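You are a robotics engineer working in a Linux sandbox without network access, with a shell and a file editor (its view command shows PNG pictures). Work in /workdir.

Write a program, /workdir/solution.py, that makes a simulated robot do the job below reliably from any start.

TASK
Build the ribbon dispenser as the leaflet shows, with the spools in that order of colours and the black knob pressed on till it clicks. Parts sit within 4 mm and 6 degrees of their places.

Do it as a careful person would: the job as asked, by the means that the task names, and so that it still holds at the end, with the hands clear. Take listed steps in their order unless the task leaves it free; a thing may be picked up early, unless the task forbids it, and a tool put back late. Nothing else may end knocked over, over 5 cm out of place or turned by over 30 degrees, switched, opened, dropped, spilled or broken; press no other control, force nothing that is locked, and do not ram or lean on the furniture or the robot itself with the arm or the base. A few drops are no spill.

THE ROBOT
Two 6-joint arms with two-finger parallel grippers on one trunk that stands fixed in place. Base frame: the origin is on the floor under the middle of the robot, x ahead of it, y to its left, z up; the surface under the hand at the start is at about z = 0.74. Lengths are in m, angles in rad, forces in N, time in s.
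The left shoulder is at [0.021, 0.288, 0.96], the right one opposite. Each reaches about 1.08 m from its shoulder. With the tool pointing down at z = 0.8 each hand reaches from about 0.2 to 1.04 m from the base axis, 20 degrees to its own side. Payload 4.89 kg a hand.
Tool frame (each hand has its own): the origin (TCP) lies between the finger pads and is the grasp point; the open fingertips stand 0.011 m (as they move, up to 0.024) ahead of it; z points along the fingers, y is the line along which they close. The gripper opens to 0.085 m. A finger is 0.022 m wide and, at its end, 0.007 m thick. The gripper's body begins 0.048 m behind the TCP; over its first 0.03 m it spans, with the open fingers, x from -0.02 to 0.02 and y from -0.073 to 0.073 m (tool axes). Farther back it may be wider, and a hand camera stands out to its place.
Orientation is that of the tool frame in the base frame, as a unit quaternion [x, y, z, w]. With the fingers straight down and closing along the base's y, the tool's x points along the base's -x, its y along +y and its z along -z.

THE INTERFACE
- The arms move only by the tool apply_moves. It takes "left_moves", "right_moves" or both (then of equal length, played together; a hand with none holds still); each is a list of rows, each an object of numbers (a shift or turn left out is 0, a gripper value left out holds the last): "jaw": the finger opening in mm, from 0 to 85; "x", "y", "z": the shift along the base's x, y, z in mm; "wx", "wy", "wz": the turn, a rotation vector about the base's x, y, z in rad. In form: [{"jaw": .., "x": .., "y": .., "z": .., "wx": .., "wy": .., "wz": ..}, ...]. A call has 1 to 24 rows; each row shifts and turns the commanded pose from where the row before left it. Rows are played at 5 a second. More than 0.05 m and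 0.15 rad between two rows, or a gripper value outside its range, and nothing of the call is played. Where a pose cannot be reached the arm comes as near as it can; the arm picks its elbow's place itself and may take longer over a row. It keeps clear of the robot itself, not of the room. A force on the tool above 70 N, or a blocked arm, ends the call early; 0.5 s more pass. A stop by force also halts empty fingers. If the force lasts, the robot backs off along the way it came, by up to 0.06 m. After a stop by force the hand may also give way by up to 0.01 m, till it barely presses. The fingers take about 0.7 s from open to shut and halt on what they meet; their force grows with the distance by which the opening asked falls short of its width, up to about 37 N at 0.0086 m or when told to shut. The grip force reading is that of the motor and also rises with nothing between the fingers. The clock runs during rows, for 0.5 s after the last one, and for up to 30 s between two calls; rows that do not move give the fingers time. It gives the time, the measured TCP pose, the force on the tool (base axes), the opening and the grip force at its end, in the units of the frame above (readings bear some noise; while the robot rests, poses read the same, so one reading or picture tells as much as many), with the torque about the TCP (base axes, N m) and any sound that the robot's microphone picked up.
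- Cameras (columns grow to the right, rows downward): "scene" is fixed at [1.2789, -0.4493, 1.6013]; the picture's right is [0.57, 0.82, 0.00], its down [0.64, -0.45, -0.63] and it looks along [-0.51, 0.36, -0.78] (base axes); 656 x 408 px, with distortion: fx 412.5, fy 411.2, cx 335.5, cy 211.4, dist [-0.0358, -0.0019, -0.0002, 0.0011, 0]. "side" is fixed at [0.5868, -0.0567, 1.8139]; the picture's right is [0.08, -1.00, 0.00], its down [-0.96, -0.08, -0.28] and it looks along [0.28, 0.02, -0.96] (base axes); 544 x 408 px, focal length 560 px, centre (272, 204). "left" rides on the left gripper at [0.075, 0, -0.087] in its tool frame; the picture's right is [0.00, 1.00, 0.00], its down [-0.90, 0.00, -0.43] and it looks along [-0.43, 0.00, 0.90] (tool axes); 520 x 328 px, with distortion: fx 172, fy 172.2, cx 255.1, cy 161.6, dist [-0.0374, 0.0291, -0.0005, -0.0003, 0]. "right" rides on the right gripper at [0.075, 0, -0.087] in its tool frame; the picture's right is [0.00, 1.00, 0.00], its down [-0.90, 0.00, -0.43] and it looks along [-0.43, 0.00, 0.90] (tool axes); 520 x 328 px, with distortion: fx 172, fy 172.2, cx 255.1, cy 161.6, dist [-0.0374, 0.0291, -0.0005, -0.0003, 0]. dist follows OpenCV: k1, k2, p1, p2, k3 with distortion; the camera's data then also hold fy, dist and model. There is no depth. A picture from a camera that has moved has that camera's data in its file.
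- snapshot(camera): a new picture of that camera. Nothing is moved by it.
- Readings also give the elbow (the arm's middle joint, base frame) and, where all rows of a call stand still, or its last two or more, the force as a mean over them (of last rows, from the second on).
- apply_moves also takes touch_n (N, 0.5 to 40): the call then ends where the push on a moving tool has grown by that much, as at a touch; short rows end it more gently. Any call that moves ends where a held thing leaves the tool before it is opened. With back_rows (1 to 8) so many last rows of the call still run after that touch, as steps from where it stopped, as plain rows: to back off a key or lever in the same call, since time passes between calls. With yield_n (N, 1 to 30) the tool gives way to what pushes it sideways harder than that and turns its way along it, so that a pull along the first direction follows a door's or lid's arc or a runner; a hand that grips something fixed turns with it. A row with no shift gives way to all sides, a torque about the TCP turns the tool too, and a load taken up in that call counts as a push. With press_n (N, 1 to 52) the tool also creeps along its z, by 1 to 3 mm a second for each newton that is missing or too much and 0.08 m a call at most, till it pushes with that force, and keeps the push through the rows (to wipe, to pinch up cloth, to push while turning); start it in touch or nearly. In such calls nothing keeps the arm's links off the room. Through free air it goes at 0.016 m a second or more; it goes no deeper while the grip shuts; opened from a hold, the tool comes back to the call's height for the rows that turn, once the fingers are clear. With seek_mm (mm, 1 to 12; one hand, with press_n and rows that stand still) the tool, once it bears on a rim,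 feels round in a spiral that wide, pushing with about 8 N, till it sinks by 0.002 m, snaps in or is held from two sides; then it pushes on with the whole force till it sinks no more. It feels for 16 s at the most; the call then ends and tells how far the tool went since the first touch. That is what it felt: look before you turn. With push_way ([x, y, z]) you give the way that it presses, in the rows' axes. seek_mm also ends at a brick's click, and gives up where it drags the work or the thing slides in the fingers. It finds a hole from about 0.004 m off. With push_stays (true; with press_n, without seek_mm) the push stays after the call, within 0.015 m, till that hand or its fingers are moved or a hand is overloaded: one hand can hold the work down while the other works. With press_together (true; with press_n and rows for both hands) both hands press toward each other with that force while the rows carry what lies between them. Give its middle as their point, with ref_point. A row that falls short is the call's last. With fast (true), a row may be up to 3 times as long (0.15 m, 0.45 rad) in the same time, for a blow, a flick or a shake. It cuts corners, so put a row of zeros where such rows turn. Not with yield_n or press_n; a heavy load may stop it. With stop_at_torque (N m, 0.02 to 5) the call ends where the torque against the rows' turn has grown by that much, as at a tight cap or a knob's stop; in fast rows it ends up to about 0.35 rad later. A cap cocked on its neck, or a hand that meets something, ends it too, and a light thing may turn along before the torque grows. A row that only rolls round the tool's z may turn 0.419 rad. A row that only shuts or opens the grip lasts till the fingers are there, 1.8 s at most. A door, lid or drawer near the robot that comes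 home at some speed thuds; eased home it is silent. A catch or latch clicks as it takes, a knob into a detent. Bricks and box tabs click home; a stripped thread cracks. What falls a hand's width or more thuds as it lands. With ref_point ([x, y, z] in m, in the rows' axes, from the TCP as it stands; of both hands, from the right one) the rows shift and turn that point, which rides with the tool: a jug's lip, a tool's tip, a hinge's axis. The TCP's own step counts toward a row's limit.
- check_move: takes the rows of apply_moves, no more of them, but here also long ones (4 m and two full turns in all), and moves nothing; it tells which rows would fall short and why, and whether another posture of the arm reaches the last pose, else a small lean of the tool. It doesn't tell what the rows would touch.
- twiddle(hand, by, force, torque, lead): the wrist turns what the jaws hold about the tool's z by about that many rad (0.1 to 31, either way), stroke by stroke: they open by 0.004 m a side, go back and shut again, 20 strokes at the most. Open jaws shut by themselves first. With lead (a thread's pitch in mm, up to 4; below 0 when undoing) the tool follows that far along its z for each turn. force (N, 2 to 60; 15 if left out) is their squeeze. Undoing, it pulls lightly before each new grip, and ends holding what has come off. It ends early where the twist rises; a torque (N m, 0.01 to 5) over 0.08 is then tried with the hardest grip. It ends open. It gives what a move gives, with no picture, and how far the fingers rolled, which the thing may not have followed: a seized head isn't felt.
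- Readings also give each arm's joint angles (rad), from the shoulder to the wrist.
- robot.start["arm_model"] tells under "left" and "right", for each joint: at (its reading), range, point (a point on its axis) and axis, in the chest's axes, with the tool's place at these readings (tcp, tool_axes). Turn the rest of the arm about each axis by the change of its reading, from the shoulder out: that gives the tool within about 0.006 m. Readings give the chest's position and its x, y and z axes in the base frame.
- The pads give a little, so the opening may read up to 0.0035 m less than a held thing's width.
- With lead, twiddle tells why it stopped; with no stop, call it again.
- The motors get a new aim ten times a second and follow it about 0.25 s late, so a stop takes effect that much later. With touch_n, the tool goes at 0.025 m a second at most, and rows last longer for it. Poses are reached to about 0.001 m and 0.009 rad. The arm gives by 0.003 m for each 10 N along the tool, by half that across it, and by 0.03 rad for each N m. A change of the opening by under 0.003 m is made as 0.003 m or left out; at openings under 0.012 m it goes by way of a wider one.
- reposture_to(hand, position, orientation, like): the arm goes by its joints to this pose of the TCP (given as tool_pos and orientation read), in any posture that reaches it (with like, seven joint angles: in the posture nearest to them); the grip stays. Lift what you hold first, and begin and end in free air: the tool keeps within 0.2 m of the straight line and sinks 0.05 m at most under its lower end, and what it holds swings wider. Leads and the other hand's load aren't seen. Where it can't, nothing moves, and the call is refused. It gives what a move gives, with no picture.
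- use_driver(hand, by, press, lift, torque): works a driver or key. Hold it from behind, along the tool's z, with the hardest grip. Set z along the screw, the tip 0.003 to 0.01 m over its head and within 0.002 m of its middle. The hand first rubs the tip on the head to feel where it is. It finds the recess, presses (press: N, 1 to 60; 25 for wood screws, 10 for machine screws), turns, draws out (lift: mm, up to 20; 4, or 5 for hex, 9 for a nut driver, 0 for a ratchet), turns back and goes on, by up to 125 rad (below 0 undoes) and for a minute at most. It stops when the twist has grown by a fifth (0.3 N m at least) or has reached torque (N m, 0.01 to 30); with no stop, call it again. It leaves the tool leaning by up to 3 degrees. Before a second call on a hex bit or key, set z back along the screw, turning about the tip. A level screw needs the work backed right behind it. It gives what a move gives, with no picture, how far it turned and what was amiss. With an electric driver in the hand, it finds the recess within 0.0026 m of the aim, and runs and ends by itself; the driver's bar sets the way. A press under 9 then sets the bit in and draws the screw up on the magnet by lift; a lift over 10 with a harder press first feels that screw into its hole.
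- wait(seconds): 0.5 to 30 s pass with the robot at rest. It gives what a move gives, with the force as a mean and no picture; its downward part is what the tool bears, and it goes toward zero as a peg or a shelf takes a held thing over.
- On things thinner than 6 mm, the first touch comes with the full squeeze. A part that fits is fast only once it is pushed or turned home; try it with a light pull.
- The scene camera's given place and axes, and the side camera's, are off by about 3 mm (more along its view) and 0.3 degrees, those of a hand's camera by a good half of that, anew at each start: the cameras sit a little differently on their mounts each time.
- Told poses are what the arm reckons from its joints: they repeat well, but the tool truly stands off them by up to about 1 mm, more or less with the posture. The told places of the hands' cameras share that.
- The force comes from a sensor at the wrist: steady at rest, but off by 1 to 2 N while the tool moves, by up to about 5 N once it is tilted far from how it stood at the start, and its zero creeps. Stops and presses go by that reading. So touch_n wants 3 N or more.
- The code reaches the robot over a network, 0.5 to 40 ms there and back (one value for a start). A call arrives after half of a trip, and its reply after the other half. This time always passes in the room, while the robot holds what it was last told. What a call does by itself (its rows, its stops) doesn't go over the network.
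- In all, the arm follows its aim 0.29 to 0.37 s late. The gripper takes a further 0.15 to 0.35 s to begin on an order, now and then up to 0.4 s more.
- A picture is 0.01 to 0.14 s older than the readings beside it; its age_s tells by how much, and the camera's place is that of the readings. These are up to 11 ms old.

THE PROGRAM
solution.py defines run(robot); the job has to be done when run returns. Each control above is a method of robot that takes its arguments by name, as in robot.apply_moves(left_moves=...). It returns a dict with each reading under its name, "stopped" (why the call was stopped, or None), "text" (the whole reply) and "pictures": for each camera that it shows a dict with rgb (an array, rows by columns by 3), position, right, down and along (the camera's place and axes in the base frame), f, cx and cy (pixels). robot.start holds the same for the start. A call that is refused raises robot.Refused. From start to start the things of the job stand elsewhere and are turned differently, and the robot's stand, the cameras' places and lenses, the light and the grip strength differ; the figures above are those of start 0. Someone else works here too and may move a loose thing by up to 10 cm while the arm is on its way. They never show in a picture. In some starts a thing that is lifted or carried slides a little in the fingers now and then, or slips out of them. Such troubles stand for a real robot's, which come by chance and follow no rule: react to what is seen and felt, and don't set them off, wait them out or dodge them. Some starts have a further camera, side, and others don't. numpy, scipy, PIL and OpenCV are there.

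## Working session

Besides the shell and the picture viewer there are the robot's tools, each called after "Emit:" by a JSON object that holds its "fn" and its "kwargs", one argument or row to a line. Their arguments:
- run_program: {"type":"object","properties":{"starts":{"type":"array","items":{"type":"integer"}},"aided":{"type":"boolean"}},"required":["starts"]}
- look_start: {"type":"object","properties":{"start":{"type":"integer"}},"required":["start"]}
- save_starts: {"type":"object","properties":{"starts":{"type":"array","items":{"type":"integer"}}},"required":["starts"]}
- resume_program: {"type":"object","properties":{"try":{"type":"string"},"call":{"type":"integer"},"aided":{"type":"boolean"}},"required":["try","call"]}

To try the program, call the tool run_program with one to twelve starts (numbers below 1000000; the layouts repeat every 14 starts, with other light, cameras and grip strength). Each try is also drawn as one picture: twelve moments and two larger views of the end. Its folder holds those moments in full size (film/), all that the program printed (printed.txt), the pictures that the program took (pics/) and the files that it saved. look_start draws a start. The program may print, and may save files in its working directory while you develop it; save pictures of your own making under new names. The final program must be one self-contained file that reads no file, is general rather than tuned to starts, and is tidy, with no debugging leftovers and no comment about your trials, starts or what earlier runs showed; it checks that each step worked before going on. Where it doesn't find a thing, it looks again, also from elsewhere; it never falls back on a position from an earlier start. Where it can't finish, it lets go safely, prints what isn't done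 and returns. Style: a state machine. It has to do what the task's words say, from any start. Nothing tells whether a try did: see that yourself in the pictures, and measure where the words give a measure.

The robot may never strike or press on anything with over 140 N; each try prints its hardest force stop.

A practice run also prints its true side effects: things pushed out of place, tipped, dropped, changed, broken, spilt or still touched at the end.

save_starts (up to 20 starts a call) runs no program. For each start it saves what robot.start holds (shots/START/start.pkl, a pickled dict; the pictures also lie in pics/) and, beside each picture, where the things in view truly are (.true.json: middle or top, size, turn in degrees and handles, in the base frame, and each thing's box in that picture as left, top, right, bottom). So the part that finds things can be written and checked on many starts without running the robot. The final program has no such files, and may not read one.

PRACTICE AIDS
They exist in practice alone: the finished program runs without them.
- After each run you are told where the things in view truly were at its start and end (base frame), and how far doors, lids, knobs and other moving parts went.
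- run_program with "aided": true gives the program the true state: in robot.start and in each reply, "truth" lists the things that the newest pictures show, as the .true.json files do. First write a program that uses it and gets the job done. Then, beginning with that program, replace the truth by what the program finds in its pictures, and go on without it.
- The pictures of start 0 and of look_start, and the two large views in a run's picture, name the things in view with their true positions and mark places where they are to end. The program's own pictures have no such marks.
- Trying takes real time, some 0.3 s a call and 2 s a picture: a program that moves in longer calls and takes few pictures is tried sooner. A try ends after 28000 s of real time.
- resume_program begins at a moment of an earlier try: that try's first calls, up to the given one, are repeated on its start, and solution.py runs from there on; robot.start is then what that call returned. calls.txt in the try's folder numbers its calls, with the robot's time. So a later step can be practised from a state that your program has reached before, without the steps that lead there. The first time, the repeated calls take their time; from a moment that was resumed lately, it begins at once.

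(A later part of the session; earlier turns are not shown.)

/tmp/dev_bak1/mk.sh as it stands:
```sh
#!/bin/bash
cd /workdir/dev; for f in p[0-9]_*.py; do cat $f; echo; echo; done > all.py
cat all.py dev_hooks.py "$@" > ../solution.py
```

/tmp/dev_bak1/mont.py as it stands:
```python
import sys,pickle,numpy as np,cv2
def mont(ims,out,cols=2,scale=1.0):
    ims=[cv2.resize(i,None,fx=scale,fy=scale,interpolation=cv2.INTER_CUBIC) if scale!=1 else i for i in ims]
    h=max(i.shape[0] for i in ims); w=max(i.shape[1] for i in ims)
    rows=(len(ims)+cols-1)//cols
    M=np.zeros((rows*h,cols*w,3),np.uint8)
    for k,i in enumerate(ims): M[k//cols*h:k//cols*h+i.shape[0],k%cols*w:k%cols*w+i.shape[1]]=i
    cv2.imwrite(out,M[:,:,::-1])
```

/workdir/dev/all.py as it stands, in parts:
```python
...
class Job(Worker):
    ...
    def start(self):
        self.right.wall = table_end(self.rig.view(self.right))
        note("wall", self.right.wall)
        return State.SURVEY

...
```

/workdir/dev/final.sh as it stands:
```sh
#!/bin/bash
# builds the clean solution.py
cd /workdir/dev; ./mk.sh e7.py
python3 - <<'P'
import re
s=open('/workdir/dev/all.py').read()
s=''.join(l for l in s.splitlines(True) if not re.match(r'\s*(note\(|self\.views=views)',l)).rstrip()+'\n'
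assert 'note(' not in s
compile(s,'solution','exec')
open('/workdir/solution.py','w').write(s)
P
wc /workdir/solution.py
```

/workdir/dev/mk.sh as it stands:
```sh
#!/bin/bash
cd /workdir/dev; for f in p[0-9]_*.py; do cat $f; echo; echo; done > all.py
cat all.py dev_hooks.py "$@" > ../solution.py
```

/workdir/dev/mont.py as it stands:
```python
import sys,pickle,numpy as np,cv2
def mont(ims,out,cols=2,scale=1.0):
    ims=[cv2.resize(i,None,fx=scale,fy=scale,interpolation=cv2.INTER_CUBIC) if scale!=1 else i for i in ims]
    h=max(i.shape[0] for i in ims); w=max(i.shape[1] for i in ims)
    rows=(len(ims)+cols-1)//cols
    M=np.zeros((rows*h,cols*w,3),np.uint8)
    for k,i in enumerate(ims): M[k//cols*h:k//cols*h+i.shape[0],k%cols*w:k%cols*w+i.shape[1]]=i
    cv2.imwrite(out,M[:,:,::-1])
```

```bash
cd /workdir/runs/025_start149; ls pics | grep png | tr '\n' ' ' | cut -c1-4000; sed -n 395,430p calls.txt | tr '\n' ';'
```

```text
000_left.png 000_right.png 000_scene.png 000_side.png 001_right.png 004_left.png 007_left.png 009_left.png 013_right.png 015_right.png 017_right.png 020_right.png 023_right.png 025_right.png 038_left.png 041_left.png 043_left.png 045_left.png 048_left.png 052_right.png 054_right.png 056_right.png 059_right.png 061_right.png 064_right.png 066_right.png 070_left.png 072_left.png 075_left.png 079_right.png 081_right.png 083_right.png 085_right.png 089_left.png 091_left.png 093_left.png 097_left.png 099_left.png 101_left.png 105_right.png 107_right.png 109_right.png 111_right.png 114_right.png 116_right.png 118_right.png 120_right.png 122_right.png 130_right.png 131_left.png 134_right.png 135_left.png 148_right.png 149_left.png 153_right.png 155_right.png 157_right.png 159_right.png 161_right.png 169_right.png 170_left.png 176_right.png 177_left.png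 188_right.png 189_left.png 193_left.png 195_left.png 197_left.png 199_left.png 201_left.png 212_right.png 213_left.png 223_right.png 224_left.png 231_right.png 232_left.png 241_right.png 242_left.png 245_left.png 247_left.png 249_left.png 252_left.png 254_left.png 262_right.png 263_left.png 272_right.png 273_left.png 278_right.png 279_left.png 287_right.png 288_left.png 291_left.png 293_left.png 295_left.png 297_left.png 299_left.png 309_right.png 310_left.png 320_right.png 321_left.png 326_right.png 327_left.png 338_right.png 339_left.png 343_left.png 345_left.png 347_left.png 349_left.png 351_left.png 360_right.png 361_left.png 370_right.png 371_left.png 379_right.png 380_left.png 392_right.png 393_left.png 396_left.png 398_left.png 400_left.png 402_left.png 404_left.png 414_right.png 415_left.png 424_right.png 425_left.png 430_right.png 431_left.png 439_right.png 440_left.png 443_right.png 445_right.png 447_right.png 449_right.png 451_right.png 460_right.png 461_left.png 469_right.png 470_left.png 490_right.png 491_left.png 499_right.png 500_left.png 527_right.png 528_left.png 534_left.png 536_left.png 538_left.png 542_right.png 544_right.png 546_right.png 548_right.png 551_left.png 554_left.png 556_left.png 559_right.png 561_right.png 563_right.png 565_right.png 568_left.png 570_left.png 572_left.png 576_right.png 578_right.png 580_right.png 582_right.png 585_left.png 587_left.png 589_left.png 592_right.png 595_right.png 597_right.png 599_right.png 602_left.png 604_left.png 606_left.png 609_right.png 611_right.png 613_right.png 615_right.png 619_left.png 621_left.png 623_left.png 626_right.png 628_right.png 630_right.png 632_right.png 635_left.png 637_left.png 639_left.png 642_right.png 644_right.png 646_right.png 648_right.png 652_left.png 654_left.png 656_left.png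 659_right.png 661_right.png 663_right.png 665_right.png 668_left.png 670_left.png 672_left.png 675_right.png 677_right.png 680_right.png 682_right.png 
395 635.2 s apply_moves;396 636.1 s apply_moves;397 636.9 s apply_moves;398 639.2 s apply_moves;399 640.5 s apply_moves;400 641.8 s apply_moves;401 641.8 s snapshot;402 641.8 s snapshot;403 648.3 s apply_moves;404 650.2 s apply_moves;405 650.2 s snapshot;406 652.5 s apply_moves;407 652.5 s snapshot;408 654.8 s apply_moves;409 654.8 s snapshot;410 656.8 s apply_moves;411 656.8 s snapshot;412 658.6 s apply_moves;413 658.6 s snapshot;414 659.6 s apply_moves;415 660.5 s apply_moves;416 662.5 s apply_moves;417 664.0 s apply_moves;418 665.3 s apply_moves;419 667.6 s apply_moves;420 671.2 s apply_moves;421 671.2 s snapshot;422 671.2 s snapshot;423 674.0 s apply_moves;424 674.9 s apply_moves;425 675.8 s apply_moves;426 676.6 s apply_moves;427 677.5 s apply_moves;428 678.4 s apply_moves;429 679.2 s apply_moves;430 679.2 s snapshot;
```

```bash
cd /workdir/dev; cat > /tmp/a4.py <<'E'
import cv2,sys
from mont import mont
d='/workdir/runs/025_start149/pics/'
ims=[]
for n in '439_right 440_left 460_right 461_left 469_right 470_left 490_right 491_left 499_right 500_left 527_right 528_left'.split():
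    im=cv2.imread(d+n+'.png')[:,:,::-1].copy(); cv2.putText(im,n,(5,18),0,.6,(255,255,0),2); ims.append(im)
mont(ims,'/tmp/a4.png',4,0.95)
E
./py /tmp/a4.py
```

```text
(no output)
```

View /tmp/a4.png

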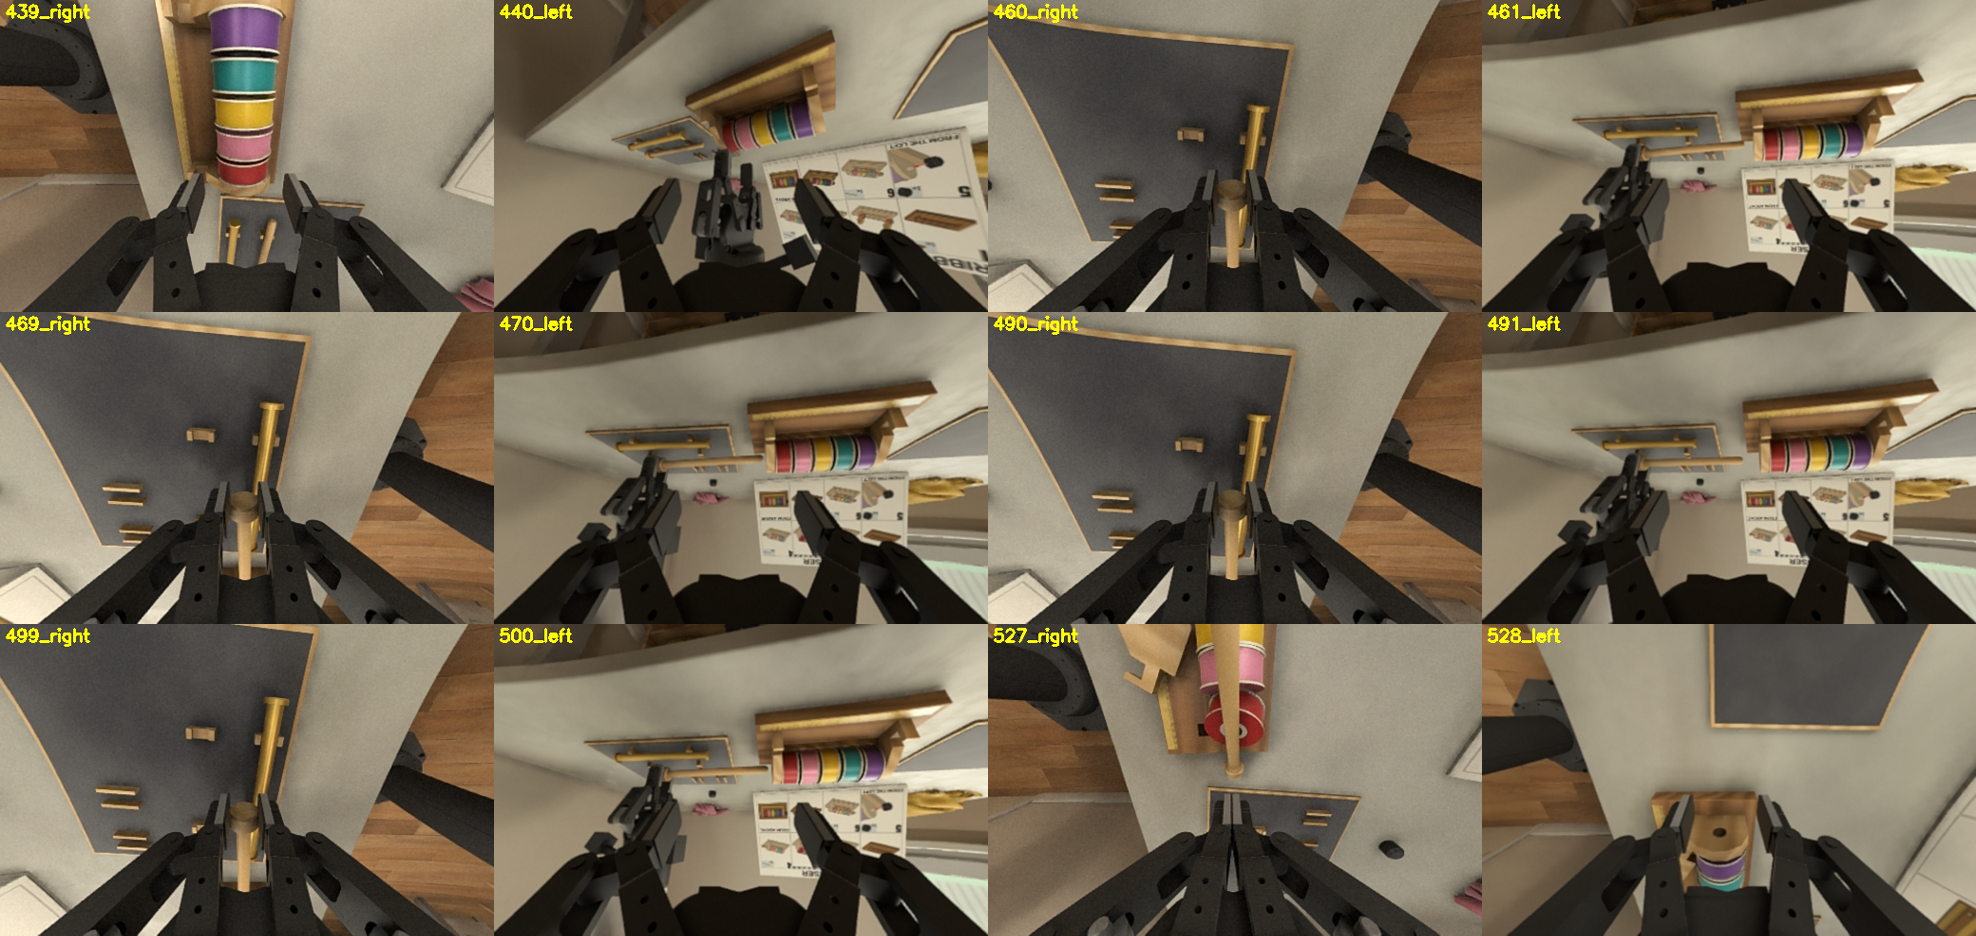

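```bash
cd /workdir/dev; cat > /tmp/a5.py <<'E'
import cv2,sys
from mont import mont
d='/workdir/runs/025_start149/pics/'
ims=[]
for n in '461_left 470_left 491_left 500_left'.split():
    im=cv2.imread(d+n+'.png')[:,:,::-1][70:200,130:460].copy(); im=cv2.resize(im,None,fx=2.9,fy=2.9,interpolation=cv2.INTER_CUBIC); cv2.putText(im,n,(5,18),0,.6,(255,255,0),2); ims.append(im)
mont(ims,'/tmp/a5.png',2)
E
./py /tmp/a5.py
cat > ../solution.py <<'E'
import numpy as np
def show(r):
    for k in ('t','right_tool_pos','right_orientation','right_contact_force','right_ft_torque','right_grip_width','left_tool_pos','left_contact_force'): print(k,r[k])
def run(robot):
    show(robot.start); print(robot.start['text'][-600:])
    for c in ('scene','side','left','right'):
        try: r=robot.snapshot(camera=c)
        except robot.Refused: continue
        if c=='side':
            for t in r.get('truth',[]): print(t['name'],t['centre'],t.get('yaw'))
E
```

```text
(no output)
```

View /tmp/a5.png

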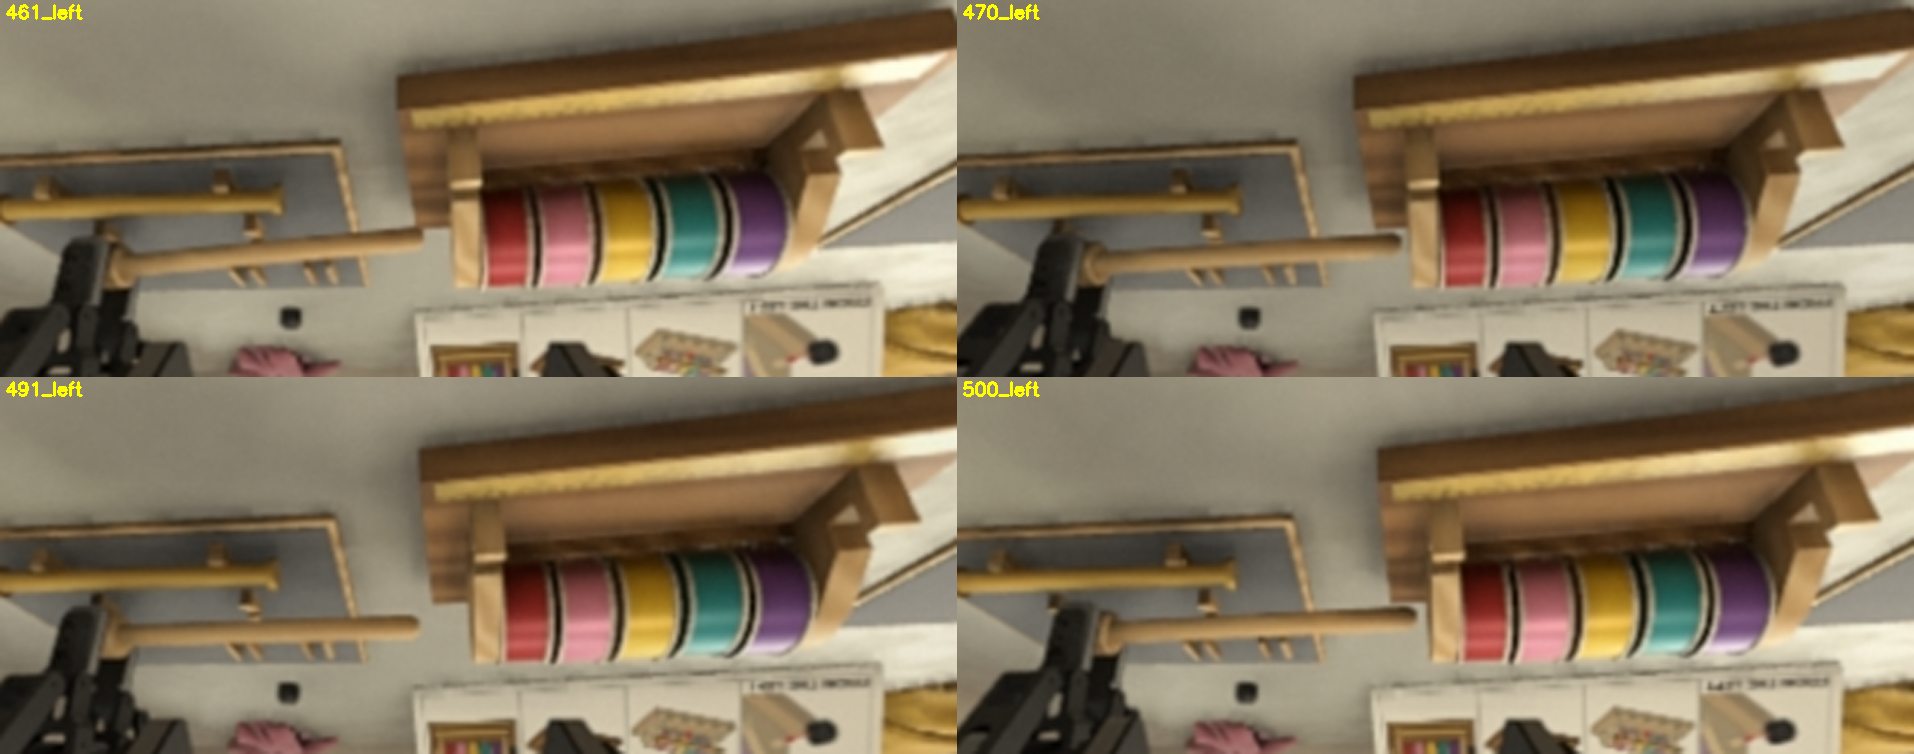

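Emit:
{"fn": "resume_program", "kwargs": {
  "try": "025_start149",
  "call": 471,
  "aided": true
}}

```text
start 149: the program ran to its end; ended at 752 s after 4 calls; force stops 0; side effects: disp base is still touched; disp spindle is still touched; picture: runs/026_start149/film.png
truly, at the start (base frame, m): dispenser base middle [0.905, -0.067, 0.755], turned -25.0 degrees; purple satin spool middle [0.825, 0.303, 0.757], turned 30.0 degrees; teal satin spool middle [0.818, 0.207, 0.757], turned 45.0 degrees; yellow satin spool middle [0.93, 0.368, 0.757], turned 149.0 degrees; pink satin spool middle [0.768, 0.08, 0.751], turned -169.0 degrees; red satin spool middle [0.954, 0.267, 0.754], turned -176.0 degrees; beech cheek middle [0.904, -0.234, 0.777], turned -94.0 degrees; beech cheek middle [0.899, -0.294, 0.777], turned -94.0 degrees; spindle middle [0.817, -0.308, 0.76], turned -4.0 degrees; brass guide bar middle [0.763, -0.304, 0.76], turned 176.0 degrees; end knob middle [1.042, -0.305, 0.75], turned -82.0 degrees
truly, at the end (base frame, m): dispenser base middle [0.763, -0.038, 0.755], turned -89.0 degrees; purple satin spool middle [0.78, 0.014, 0.786], turned 1.0 degrees; teal satin spool middle [0.779, -0.012, 0.785], turned 1.0 degrees; yellow satin spool middle [0.78, -0.039, 0.785], turned 1.0 degrees; pink satin spool middle [0.781, -0.065, 0.785], turned -179.0 degrees; red satin spool middle [0.78, -0.089, 0.786], turned 1.0 degrees; beech cheek middle [0.764, 0.031, 0.777], turned -89.0 degrees; beech cheek middle [0.765, -0.107, 0.778], turned -89.0 degrees; spindle middle [0.778, -0.202, 0.788], turned -5.0 degrees; brass guide bar middle [0.762, -0.305, 0.76], turned 175.0 degrees; end knob middle [1.042, -0.305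, 0.75], turned -82.0 degrees; frame board middle [0.847, -0.317, 0.749], turned -95.0 degrees; spool board middle [0.852, 0.253, 0.743], turned -90.0 degrees; leaflet middle [1.142, 0.042, 0.873], turned -86.0 degrees
t 752.3
right_tool_pos [0.7801, -0.2908, 0.7992]
right_orientation [0.712, -0.702, -0.008, -0.007]
right_contact_force [-0.2, -0.1, -1.0]
right_ft_torque [-0.05, -0.06, -0.01]
right_grip_width 0.023
left_tool_pos [0.7843, 0.0689, 0.768]
left_contact_force [-0.9, 2.9, 0.1]
, -0.702, -0.008, -0.007]
right_contact_force: [-0.2, -0.1, -1.0]
right_ft_torque: [-0.05, -0.06, -0.01]
right_grip_width: 0.023
right_finger_force: 33.9
right_joint angles: [-0.014, 0.771, 0.0, 1.405, 2.175, 1.55, -1.599]
right_elbow: [0.356, -0.417, 1.265]
right joints allow a turn about the tool's z of: [4.538, -1.396]
chest position: [0.0, -0.0001, 0.96]
chest axes: [[1.0, 0.0001, 0.0], [-0.0001, 1.0, -0.0001], [0.0, 0.0001, 1.0]]
stopped in row 3 (right hand): the force on the tool changed by as much as was asked; the commanded pose now lies on the row's line, as far along as the tool got
dispenser base [0.763, -0.038, 0.755] -89.0
purple satin spool [0.78, 0.014, 0.786] 1.0
teal satin spool [0.779, -0.012, 0.785] 1.0
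yellow satin spool [0.78, -0.038, 0.785] 1.0
pink satin spool [0.781, -0.065, 0.785] -179.0
red satin spool [0.78, -0.089, 0.786] 1.0
beech cheek [0.764, 0.031, 0.777] -89.0
beech cheek [0.765, -0.107, 0.778] -89.0
spindle [0.778, -0.202, 0.788] -5.0
brass guide bar [0.762, -0.305, 0.76] 175.0
end knob [1.042, -0.305, 0.75] -82.0
frame board [0.847, -0.317, 0.749] -95.0
spool board [0.852, 0.253, 0.743] -90.0
leaflet [1.142, 0.042, 0.873] -86.0
```

```bash
cd /workdir/dev; cat > ../solution.py <<'E'
import numpy as np
def show(r):
    print([ (k,r[k]) for k in ('t','right_tool_pos','right_contact_force','right_ft_torque')], r['stopped'] and r['stopped'][:50])
def truth(robot):
    r=robot.snapshot(camera='side')
    for t in r.get('truth',[]):
        if t['name'] in('spindle','beech cheek','red satin spool','dispenser base'): print('  ',t)
def run(robot):
    show(robot.start); print(robot.start['right_orientation']); truth(robot)
    for k in range(14):
        r=robot.apply_moves(right_moves=[{'y':1.0}]); show(r)
        if k in (5,9,13): truth(robot)
E
```

```text
(no output)
```

Emit:
{"fn": "resume_program", "kwargs": {
  "try": "025_start149",
  "call": 469,
  "aided": true
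}}

```text
start 149: the program ran to its end; ended at 762 s after 18 calls; force stops 0; side effects: disp spindle is still touched; picture: runs/027_start149/film.png
truly, at the start (base frame, m): dispenser base middle [0.905, -0.067, 0.755], turned -25.0 degrees; purple satin spool middle [0.825, 0.303, 0.757], turned 30.0 degrees; teal satin spool middle [0.818, 0.207, 0.757], turned 45.0 degrees; yellow satin spool middle [0.93, 0.368, 0.757], turned 149.0 degrees; pink satin spool middle [0.768, 0.08, 0.751], turned -169.0 degrees; red satin spool middle [0.954, 0.267, 0.754], turned -176.0 degrees; beech cheek middle [0.904, -0.234, 0.777], turned -94.0 degrees; beech cheek middle [0.899, -0.294, 0.777], turned -94.0 degrees; spindle middle [0.817, -0.308, 0.76], turned -4.0 degrees; brass guide bar middle [0.763, -0.304, 0.76], turned 176.0 degrees; end knob middle [1.042, -0.305, 0.75], turned -82.0 degrees
truly, at the end (base frame, m): dispenser base middle [0.763, -0.048, 0.755], turned -90.0 degrees; purple satin spool middle [0.781, 0.004, 0.786], turned 0.0 degrees; teal satin spool middle [0.779, -0.022, 0.785], turned 0.0 degrees; yellow satin spool middle [0.779, -0.048, 0.786], turned 1.0 degrees; pink satin spool middle [0.78, -0.074, 0.786], turned 180.0 degrees; red satin spool middle [0.779, -0.099, 0.786], turned 1.0 degrees; beech cheek middle [0.764, 0.022, 0.777], turned -90.0 degrees; beech cheek middle [0.763, -0.116, 0.778], turned -90.0 degrees; spindle middle [0.779, -0.205, 0.786], turned -2.0 degrees; brass guide bar middle [0.762, -0.305, 0.76], turned 175.0 degrees; end knob middle [1.042, -0.305, 0.75], turned -82.0 degrees; frame board middle [0.847, -0.317, 0.749], turned -95.0 degrees; spool board middle [0.852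, 0.253, 0.743], turned -90.0 degrees; leaflet middle [1.142, 0.042, 0.873], turned -86.0 degrees
, -0.3, 0.7993]), ('right_contact_force', [0.4, -0.2, -0.3]), ('right_ft_torque', [-0.06, 0.0, -0.03])] None
[('t', 757.3), ('right_tool_pos', [0.7799, -0.2992, 0.7994]), ('right_contact_force', [0.7, -1.4, -0.6]), ('right_ft_torque', [-0.02, -0.04, -0.12])] None
[('t', 758.2), ('right_tool_pos', [0.7797, -0.2987, 0.7994]), ('right_contact_force', [0.9, -2.1, -0.4]), ('right_ft_torque', [-0.01, -0.08, -0.2])] None
   {'name': 'dispenser base', 'centre': [0.763, -0.048, 0.755], 'size': [0.192, 0.114, 0.031], 'yaw': -90.0, 'tilt': 0, 'foot_top_z': [0.74, 0.771]}
   {'name': 'red satin spool', 'centre': [0.779, -0.099, 0.786], 'size': [0.052, 0.052, 0.022], 'yaw': 1.0, 'tilt': 87, 'foot_top_z': [0.755, 0.817]}
   {'name': 'beech cheek', 'centre': [0.764, 0.022, 0.777], 'size': [0.012, 0.086, 0.062], 'yaw': -90.0, 'tilt': 0, 'foot_top_z': [0.746, 0.808]}
   {'name': 'beech cheek', 'centre': [0.764, -0.116, 0.778], 'size': [0.012, 0.086, 0.062], 'yaw': -90.0, 'tilt': 4, 'foot_top_z': [0.746, 0.809]}
   {'name': 'spindle', 'centre': [0.779, -0.21, 0.787], 'size': [0.024, 0.024, 0.18], 'yaw': -3.0, 'tilt': 89, 'foot_top_z': [0.772, 0.802]}
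[('t', 759.0), ('right_tool_pos', [0.7798, -0.2975, 0.7993]), ('right_contact_force', [0.8, -1.8, -0.5]), ('right_ft_torque', [-0.15, -0.06, -0.16])] None
[('t', 759.9), ('right_tool_pos', [0.7796, -0.2969, 0.7993]), ('right_contact_force', [0.4, -1.7, 0.1]), ('right_ft_torque', [-0.04, -0.16, -0.22])] None
[('t', 760.8), ('right_tool_pos', [0.7798, -0.2949, 0.7988]), ('right_contact_force', [0.7, 0.4, -0.5]), ('right_ft_torque', [-0.13, -0.08, -0.17])] None
[('t', 761.6), ('right_tool_pos', [0.7795, -0.2944, 0.7989]), ('right_contact_force', [0.7, 0.5, -0.6]), ('right_ft_torque', [-0.16, -0.12, -0.2])] None
   {'name': 'dispenser base', 'centre': [0.763, -0.048, 0.755], 'size': [0.192, 0.114, 0.031], 'yaw': -90.0, 'tilt': 0, 'foot_top_z': [0.74, 0.771]}
   {'name': 'red satin spool', 'centre': [0.779, -0.099, 0.786], 'size': [0.052, 0.052, 0.022], 'yaw': 1.0, 'tilt': 87, 'foot_top_z': [0.755, 0.817]}
   {'name': 'beech cheek', 'centre': [0.764, 0.022, 0.777], 'size': [0.012, 0.086, 0.062], 'yaw': -90.0, 'tilt': 0, 'foot_top_z': [0.746, 0.808]}
   {'name': 'beech cheek', 'centre': [0.763, -0.116, 0.778], 'size': [0.012, 0.086, 0.062], 'yaw': -90.0, 'tilt': 3, 'foot_top_z': [0.746, 0.81]}
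   {'name': 'spindle', 'centre': [0.779, -0.205, 0.786], 'size': [0.024, 0.024, 0.18], 'yaw': -2.0, 'tilt': 90, 'foot_top_z': [0.772, 0.801]}
```

```bash
cd /workdir/dev; head -c 2500 ../runs/027_start149/printed.txt; cat e7.py; ./mk.sh e7.py
```

```text
[('t', 749.5), ('right_tool_pos', [0.7798, -0.3081, 0.7993]), ('right_contact_force', [-0.6, 1.0, -0.1]), ('right_ft_torque', [-0.16, -0.09, 0.02])] None
[0.712, -0.702, -0.008, -0.007]
   {'name': 'dispenser base', 'centre': [0.763, -0.048, 0.755], 'size': [0.192, 0.114, 0.031], 'yaw': -90.0, 'tilt': 0, 'foot_top_z': [0.74, 0.771]}
   {'name': 'red satin spool', 'centre': [0.779, -0.1, 0.785], 'size': [0.052, 0.052, 0.022], 'yaw': 0.0, 'tilt': 90, 'foot_top_z': [0.755, 0.816]}
   {'name': 'beech cheek', 'centre': [0.764, 0.022, 0.777], 'size': [0.012, 0.086, 0.062], 'yaw': -90.0, 'tilt': 0, 'foot_top_z': [0.746, 0.808]}
   {'name': 'beech cheek', 'centre': [0.764, -0.118, 0.777], 'size': [0.012, 0.086, 0.062], 'yaw': -90.0, 'tilt': 0, 'foot_top_z': [0.746, 0.808]}
   {'name': 'spindle', 'centre': [0.778, -0.219, 0.787], 'size': [0.024, 0.024, 0.18], 'yaw': -2.0, 'tilt': 89, 'foot_top_z': [0.772, 0.802]}
[('t', 750.4), ('right_tool_pos', [0.7792, -0.3072, 0.7994]), ('right_contact_force', [-0.9, 0.6, 0.4]), ('right_ft_torque', [-0.09, -0.13, 0.03])] None
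[('t', 751.2), ('right_tool_pos', [0.7797, -0.3056, 0.7996]), ('right_contact_force', [-0.4, 0.5, 0.0]), ('right_ft_torque', [-0.07, -0.07, 0.03])] None
[('t', 752.1), ('right_tool_pos', [0.7792, -0.3048, 0.7993]), ('right_contact_force', [-0.2, 0.5, -0.7]), ('right_ft_torque', [-0.07, -0.03, 0.03])] None
[('t', 753.0), ('right_tool_pos', [0.7799, -0.3044, 0.7994]), ('right_contact_force', [-0.3, 0.5, -0.4]), ('right_ft_torque', [-0.08, -0.05, 0.02])] None
[('t', 753.8), ('right_tool_pos', [0.7795, -0.3033, 0.7995]), ('right_contact_force', [-0.4, 0.0, -0.7]), ('right_ft_torque', [0.0, -0.05, 0.03])] None
[('t', 754.7), ('right_tool_pos', [0.7798, -0.302, 0.7995]), ('right_contact_force', [-0.2, -0.1, -0.6]), ('right_ft_torque', [-0.01, -0.02, 0.04])] None
   {'name': 'dispenser base', 'centre': [0.763, -0.048, 0.755], 'size': [0.192, 0.114, 0.031], 'yaw': -90.0, 'tilt': 0, 'foot_top_z': [0.74, 0.771]}
   {'name': 'red satin spool', 'centre': [0.779, -0.1, 0.786], 'size': [0.052, 0.052, 0.022], 'yaw': 0.0, 'tilt': 90, 'foot_top_z': [0.755, 0.816]}
   {'name': 'beech cheek', 'centre': [0.764, 0.022, 0.777], 'size': [0.012, 0.086, 0.062], 'yaw': -90.0, 'tilt': 0, 'foot_top_z': [0.746, 0.808]}
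   {'name': 'beech cheek', 'centre': [0.764, -0.118, 0.778], 'size': [0.012, 0.086, 0.062], 'yaw': -90.0, 'tilt': 1, 'foot_top_z': [0.746, 0.809]}
   {'name': 'spindle', 'centre': [0.779, -0.213, 0.787], 'size': [0.024,class Enough(BaseException): pass
_note=note
def note(*a):
    _note(*a)
    if sum('TROUBLE' in n for n in NOTES)>LIMIT or time.process_time()>900: raise Enough()
LIMIT=8
def run(robot):
    try: Job(robot).run()
    except Enough: print('dev limit')
    except Exception: print(traceback.format_exc()[-700:])
    finally: dump()
```

Emit:
{"fn": "run_program", "kwargs": {
  "starts": [149],
  "aided": true
}}

```text
start 149: the program ran to its end; ended at 1074 s after 640 calls; force stops 0; side effects: none; picture: runs/028_start149/film.png
truly, at the start (base frame, m): dispenser base middle [0.905, -0.067, 0.755], turned -25.0 degrees; purple satin spool middle [0.825, 0.303, 0.757], turned 30.0 degrees; teal satin spool middle [0.818, 0.207, 0.757], turned 45.0 degrees; yellow satin spool middle [0.93, 0.368, 0.757], turned 149.0 degrees; pink satin spool middle [0.768, 0.08, 0.751], turned -169.0 degrees; red satin spool middle [0.954, 0.267, 0.754], turned -176.0 degrees; beech cheek middle [0.904, -0.234, 0.777], turned -94.0 degrees; beech cheek middle [0.899, -0.294, 0.777], turned -94.0 degrees; spindle middle [0.817, -0.308, 0.76], turned -4.0 degrees; brass guide bar middle [0.763, -0.304, 0.76], turned 176.0 degrees; end knob middle [1.042, -0.305, 0.75], turned -82.0 degrees
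truly, at the end (base frame, m): dispenser base middle [0.766, -0.039, 0.755], turned -90.0 degrees; purple satin spool middle [0.783, 0.013, 0.786], turned 0.0 degrees; teal satin spool middle [0.782, -0.013, 0.785], turned 0.0 degrees; yellow satin spool middle [0.783, -0.039, 0.785], turned -1.0 degrees; pink satin spool middle [0.782, -0.065, 0.785], turned -180.0 degrees; red satin spool middle [0.782, -0.091, 0.785], turned 0.0 degrees; beech cheek middle [0.767, -0.109, 0.777], turned -90.0 degrees; beech cheek middle [0.767, 0.031, 0.777], turned -90.0 degrees; spindle middle [0.782, -0.04, 0.785], turned 0.0 degrees; brass guide bar middle [0.736, -0.039, 0.778], turned 0.0 degrees; end knob middle [0.782, 0.048, 0.785], turned 0.0 degrees
220/75 TROUBLE the right cheek is not where it was
299/164 TROUBLE the right cheek is not where it was
The ribbon dispenser is built.
```

```bash
cd /workdir/runs/028_start149; sed -n 1,100p notes.txt | grep -v settle | cut -c1-170; grep -n -A32 "== FIT spindle" notes.txt | cut -c1-170
```

```text
0/1 == START base #0
0/1 wall -626.0
0/1 == SURVEY base #1
18/11   found base s0.77 w0.76 t1.0 n2561 at [906.9 -65.5 757.9] v7
18/15   found leaflet s0.79 w0.65 t0.9 n725 at [1046.9   36.8  741.6] v7
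18/16 == NEXT base #17
18/16 == SET_BASE base #17
18/16 base path (865, -50) (765, -60) 9 200 22
18/17 choose 10 left
40/17 base s0.91 w0.85 n907 at [905.5 -66.2 758. ] v8 d [-1.4 -0.8  0.1] [ 0.1 -0.3 -0.2]
42/17 base s0.90 w0.84 n1692 at [905.6 -66.3 758.1] v9 d [ 0.1 -0.1  0.1] [ 0.2 -0.1  0. ]
48/17 closed base 47.9 [-1.3  1.4 -1.6] [-0.4  0.9  0. ] lean 20
57/17 == NEXT base #29
57/17 == CALIBRATE base #29
70/18 calibrate s0.92 w0.88 n4720 at [766.1 -59.3 759.1] v10 d [-0.  -0.4 -0.7] [-0.5  0.1  0.5] [-0.7 -0.4 -0.5] [-5.2  0.7 -0.6]
86/19 calibrate s0.89 w0.83 n4626 at [766.6 -59.4 760.1] v15 d [ 0.5 -0.1  1. ] [-0.1 -0.1 -0.5] [-0.3 -0.2 -1.9] [-2.9 -5.4 11.9]
86/19 == NEXT base #50
86/19 == READ_LEAFLET base #50
93/21 confirm leaflet s0.77 w0.59 t1.0 n796 at [1046.9   35.9  743.9] v21 d [-0.  -0.9  2.2] [ 0.1  0.2 -0.9]
93/21 bands [36.7 53.9] [-80.    1.5] [  21.7 -107.2] [48.  14.9] [100.4  -0.4] 0.12
93/21 == NEXT base #54
93/21 == SURVEY left cheek #54
116/22 confirm base s0.67 w0.60 t1.0 n1782 at [766.4 -59.9 759.1] v28 d [-0.3 -0.6 -1.1] [ 0.4 -0.   0.6]
116/27 colours [1 0 2 4 3] [ 4.1  5.9 38.5 13.6 17.2]
116/27   found spool 1 s0.89 w0.88 t0.9 n1000 at [824.9 302.5 757.6] v24
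116/27   found spool 2 s0.92 w0.85 t1.0 n1025 at [817.7 207.  758.1] v27
116/27   found spool 3 s0.69 w0.62 t0.9 n776 at [930.9 367.5 758.9] v24
116/27   found spool 4 s0.57 w0.50 t1.0 n786 at [769.1  79.2 753.2] v28
116/27   found spool 5 s0.74 w0.69 t0.9 n558 at [952.  266.  757.2] v24
116/41   found left cheek s0.62 w0.52 t1.0 n492 at [ 899.  -295.4  759.6] v28
116/41   found right cheek s0.71 w0.42 t1.0 n238 at [633.  217.1 785.8] v28
116/45   found spindle s0.52 w0.35 t1.0 n613 at [ 818.7 -307.8  757.2] v28
116/53   found guide bar s0.48 w0.43 t1.0 n318 at [ 762.9 -306.1  759.5] v28
116/58   found knob s0.53 w0.47 t1.0 n376 at [1043.1 -308.5  750.8] v28
116/58 == NEXT left cheek #70
116/58 == INSPECT left cheek #70
153/59 confirm spindle s0.89 w0.57 t1.0 n516 at [ 816.6 -305.3  761.2] v31 d [-2.1  2.6  4. ] [-0.4  0.  -0. ]
153/59 confirm left cheek s0.87 w0.79 t1.0 n528 at [ 898.9 -294.1  760.5] v31 d [-0.1  1.3  0.9] [ 1.8  1.6 -0.3]
153/59 == TAKE left cheek #76
153/60 choose fit right
156/60 left cheek s0.97 w0.78 n202 at [ 899.2 -295.3  760.5] v32 d [ 0.3 -1.2  0. ] [-1.1 -0.3 -0.8]
158/60 left cheek s0.96 w0.85 n345 at [ 899.2 -295.2  760.5] v33 d [0.  0.1 0. ] [-0.2  0.1 -0. ]
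164/60 closed left cheek 11.9 [-0.5  1.3  0.7] [ 0.1 -0.4 -0.1] lean 2
165/60 == FIT left cheek #85
173/60 base s0.95 w0.92 n862 at [765.7 -60.4 760.4] v34 d [-0.6 -0.5  1.3] [-0.4  0.2 -0.7]
173/60 base s0.90 w0.80 n535 at [765.4 -59.3 759.4] v35 d [-0.4  1.1 -1. ] [-0.1  0.   0.5]
173/61 held left cheek s0.73 w0.64 t1.0 n182 at [765.2   8.7 790. ] v35 d [ 0.  -0.2  0.1] [-0.1 -0.4 -0.5]
178/61 base s0.93 w0.91 n846 at [765.7 -60.4 760.4] v36 d [-0.1 -0.  -0. ] [-0.1  0.  -0. ]
178/61 base s0.88 w0.79 n522 at [765.3 -59.  759.6] v37 d [-0.3  1.4 -0.8] [-0.1 -0.   0.6]
178/62 held left cheek s0.80 w0.75 t1.0 n197 at [765.8  10.3 778.2] v37 d [-0.1 -0.2 -0.4] [ 0.1  0.6 -0. ]
185/62 over [ 0.3  0.5 18.4] [-2.2 -2.2  1. ]
187/62 push 8 12.8 [-0.   0.3 12.8] [-0.9  0.4  0.9]
188/62 push 10 12.7 [-0.1  0.3 12.7] [-0.9  0.3  0. ]
188/62    ! ['the right tool went since the first touch: [-0.0009, -0.0024, -0.0002]']
206/62 seek 0.4 [-1.1 -2.1  0.4] [5.2 0.9 7.5]
209/62 == CHECK left cheek #108
209/62 base s0.95 w0.93 n1048 at [764.7 -62.3 760.2] v38 d [-1.  -1.9 -0.2] [-0.  -0.  -0.8]
209/62 base s0.77 w0.67 n695 at [764.3 -61.  759.4] v39 d [-0.4  1.3 -0.8] [-0.  -0.1  0.7]
209/62 confirm left cheek s0.78 w0.56 t1.0 n266 at [766.4   7.7 760.3] v39 d [ 0.2 -0.4  0.4] [-0.4 -1.5 -0.4]
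209/62 == NEXT left cheek #110
209/62 == INSPECT right cheek #110
220/62 confirm right cheek s0.29 w0.02 t0.1 n148 at [635.2 222.  774.4] v42 d [  2.2   4.9 -11.4] [  4.6 -12.   -0.2]
220/75 TROUBLE the right cheek is not where it was
220/75 == RECOVER right cheek #117
234/75 == SURVEY right cheek #118
250/75 confirm base s0.61 w0.48 t1.0 n1765 at [765.6 -62.3 759.7] v49 d [ 0.9 -0.  -0.5] [0.2 0.1 0.4]
250/75 confirm spool 1 s0.78 w0.54 t1.0 n870 at [824.2 302.9 758.1] v45 d [-0.7  0.4  0.5] [1.  0.7 0.1]
250/75 confirm spool 2 s0.82 w0.63 t0.9 n911 at [817.2 207.4 757.8] v45 d [-0.5  0.5 -0.3] [ 1.7  0.1 -0. ]
250/75 confirm spool 3 s0.87 w0.82 t0.9 n655 at [927.1 366.  761.3] v44 d [-3.8 -1.4  2.3] [-2.7  4.2  0.2]
250/76 confirm spool 4 s0.70 w0.54 t1.0 n679 at [768.2  78.4 750.5] v45 d [-0.9 -0.8 -2.7] [ 3.4  4.6 -0.1]
250/76 confirm spindle s0.45 w0.31 t1.0 n461 at [ 818.  -309.4  754.8] v49 d [ 1.4 -4.1 -6.5] [-0.2  0.  -0.3]
250/76 confirm knob s0.71 w0.57 t1.0 n253 at [1043.8 -307.3  749.2] v48 d [ 0.7  1.2 -1.6] [6.6 0.5 0.1]
250/76 confirm guide bar s0.39 w0.37 t1.0 n205 at [ 762.6 -306.8  762.2] v49 d [-0.3 -0.7  2.7] [ 2.1 -0.2 -1.3]
250/86   found right cheek s0.65 w0.36 t1.0 n225 at [632.9  12.3 796.3] v49
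250/104   found spindle s0.50 w0.35 t1.0 n588 at [ 818.1 -309.4  755.7] v49
250/122   found guide bar s0.45 w0.32 t0.9 n242 at [ 753.  -316.3  778.4] v49
250/122 == AUDIT right cheek #133
288/123 confirm base s0.83 w0.68 t1.0 n2912 at [765.2 -61.2 760. ] v52 d [-0.4  1.1  0.2] [-0.   0.2 -0.2]
288/123 confirm left cheek s0.78 w0.71 t1.0 n425 at [766.9  10.8 760.2] v52 d [0.4 1.6 0.3] [ 2.6 -1.6  1. ]
288/123 == NEXT right cheek #139
288/123 == INSPECT right cheek #139
299/123 confirm right cheek s0.11 w0.03 t0.4 n58 at [627.   18.2 803.3] v55 d [-6.   5.8  7. ] [-0.7 -3.5 -0.4]
299/164 TROUBLE the right cheek is not where it was
299/164 == RECOVER right cheek #146
332/165 == SURVEY right cheek #147
352/165 confirm base s0.71 w0.46 t1.0 n2002 at [764.9 -62.2 760.6] v62 d [-0.4 -1.   0.7] [-0.3  0.   0.1]
352/165 confirm spool 1 s0.88 w0.83 t1.0 n978 at [824.8 303.5 756.9] v58 d [ 0.6  0.7 -1.2] [-0.1 -1.2 -0. ]
370:783/228 == FIT spindle #462
371-788/229 base s0.20 w0.20 n3 at [765.  -59.8 760.4] v147 d [-0.   1.1  0.1] [-0.  -0.   0.1]
372-788/229 base s0.70 w0.66 n1529 at [766.3 -61.3 759.3] v148 d [ 1.3 -0.3 -0.9] [0.1 0.1 0.1]
373-788/230 held spindle s0.76 w0.53 t1.0 n285 at [ 779.2 -242.   785.6] v148 d [-0.8 -2.4 -1. ] [-2.6  0.   0.8]
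374-791/230    settle [-0.7 -0.   1.8]
375-792/230    settle [ 0.2 -0.   0.9]
376-793/230    settle [ 0.2 -0.  -0.2]
377-793/230 base s0.26 w0.24 n8 at [765.  -62.4 760.1] v149 d [ 0.  -1.5 -0.2] [ 0.   0.  -0.2]
378-793/231 base s0.70 w0.68 n1536 at [765.5 -60.5 759.5] v150 d [ 0.5  0.4 -0.7] [0.1 0.2 0.2]
379-793/231 held spindle s0.79 w0.55 t1.0 n301 at [ 779.7 -232.   788.5] v150 d [-0.  -0.2 -0.2] [0.1 0.  0.1]
380-795/231    settle [-0.5 -0.   1.7]
381-796/231    settle [-0.6 -0.   0.6]
382-797/231    settle [-0.6 -0.   0.6]
383-798/231    settle [ 0.3 -0.  -0.2]
384-798/231    settle [ 0.2 -0.  -0.2]
385-799/231    settle [ 0.2 -0.  -0.2]
386-810/231 push 6 103.3 [  -1.4 -103.3    1.4] [-0.5 -0.1 -0.7]
387-811/232 push 8 101.1 [  -1.3 -101.1    1.9] [-0.5  0.4 -1. ]
388-812/232 push 8 99.6 [ -1.9 -99.6   2. ] [-0.7  0.6 -0.5]
389-812/232    ! ['the right tool went since the first touch: [0.0004, 0.0027, -0.0015]']
390-830/232 seek 95.7 [ -1.1 -95.7   0. ] [ 0.1 -6.6 -0.7]
391:833/232 == FIT spindle #487
392-838/232 base s0.27 w0.26 n8 at [765.  -68.2 759.4] v151 d [-0.  -7.3 -0.9] [ 0.   0.  -0.3]
393-838/233 base s0.69 w0.64 n1468 at [766.5 -49.3 759. ] v152 d [ 1.5 11.6 -1.2] [0.2 0.2 0. ]
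394-838/234 held spindle s0.80 w0.63 t1.0 n291 at [ 782.3 -242.   790.9] v152 d [ 2.  -1.3  2.9] [ 1.9 -0.  -1.5]
395-842/234    settle [ 0.1  0.  -0.2]
396-842/235 base s0.26 w0.25 n7 at [766.4 -57.  759.4] v153 d [-0.1 -7.8 -0.9] [ 0.   0.  -0.4]
397-842/235 base s0.72 w0.70 n1529 at [766.4 -48.4 759.3] v154 d [-0.1  0.9 -0.9] [0.1 0.1 0. ]
398-842/236 held spindle s0.80 w0.53 t1.0 n290 at [ 781.9 -221.7  788.5] v154 d [ 0.3 -0.2  0.1] [-0.3 -0.  -0.2]
399-844/236    settle [-0.6 -0.   0.2]
400-845/236    settle [-0.5  0.   0.2]
401-846/236    settle [-0.5  0.   0.2]
402-847/236    settle [-0.5  0.   0.2]
403-848/236    settle [ 2.2 -0.   0.1]
404-849/236    settle [ 0.9  0.  -1. ]
405-860/236 push 6 100.1 [  -0.7 -100.1    0.7] [ 0.   1.2 -0.3]
406-865/236 push 8 -3.4 [-0.9  3.4  0.6] [ 0.5  0.7 -0.4]
407-882/237 push 6 -4.9 [-1.3  4.9  0.8] [-0.2 -0.8 -0.3]
408-885/237 == CHECK spindle #515
409-885/238 base s0.72 w0.64 n975 at [765.4 -41.6 759.3] v155 d [-1.   7.7 -0.9] [-0.1 -0.3 -0.3]
410-885/240 base s0.40 w0.31 n450 at [764.  -41.6 759.5] v156 d [-1.5  0.   0.2] [0.2 0.  0.4]
411-885/240 == AUDIT spindle #517
412-899/241 confirm base s0.66 w0.61 t0.9 n4293 at [765.2 -41.4 760.2] v159 d [-0.2  0.2  0.9] [ 0.3  0.3 -0.1]
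413-899/241 == NEXT spindle #524
414-899/241 == INSPECT knob #524
415-910/242 confirm knob s0.88 w0.84 t1.0 n473 at [1042.4 -305.2  750.2] v162 d [-1.4  2.1  1. ] [ 3.7  1.8 -0.5]
416-910/247   found knob s0.87 w0.84 t1.0 n480 at [1042.4 -305.2  750.2] v162
417-910/247 == TAKE knob #530
418-910/249 choose lay down right
419-918/249 knob s0.93 w0.88 n168 at [1042.5 -304.8  750.2] v163 d [0.1 0.4 0. ] [ 0.9  1.1 -0.5]
420-920/249 knob s0.93 w0.89 n333 at [1042.5 -305.   750.3] v164 d [ 0.  -0.1  0.1] [ 0.8  0.8 -0.3]
421-921/249    settle [0.9 2.3 0.5]
422-922/249    settle [ 0.   1.7 -0.6]
423-922/249    settle [ 0.6  1.  -0.5]
```

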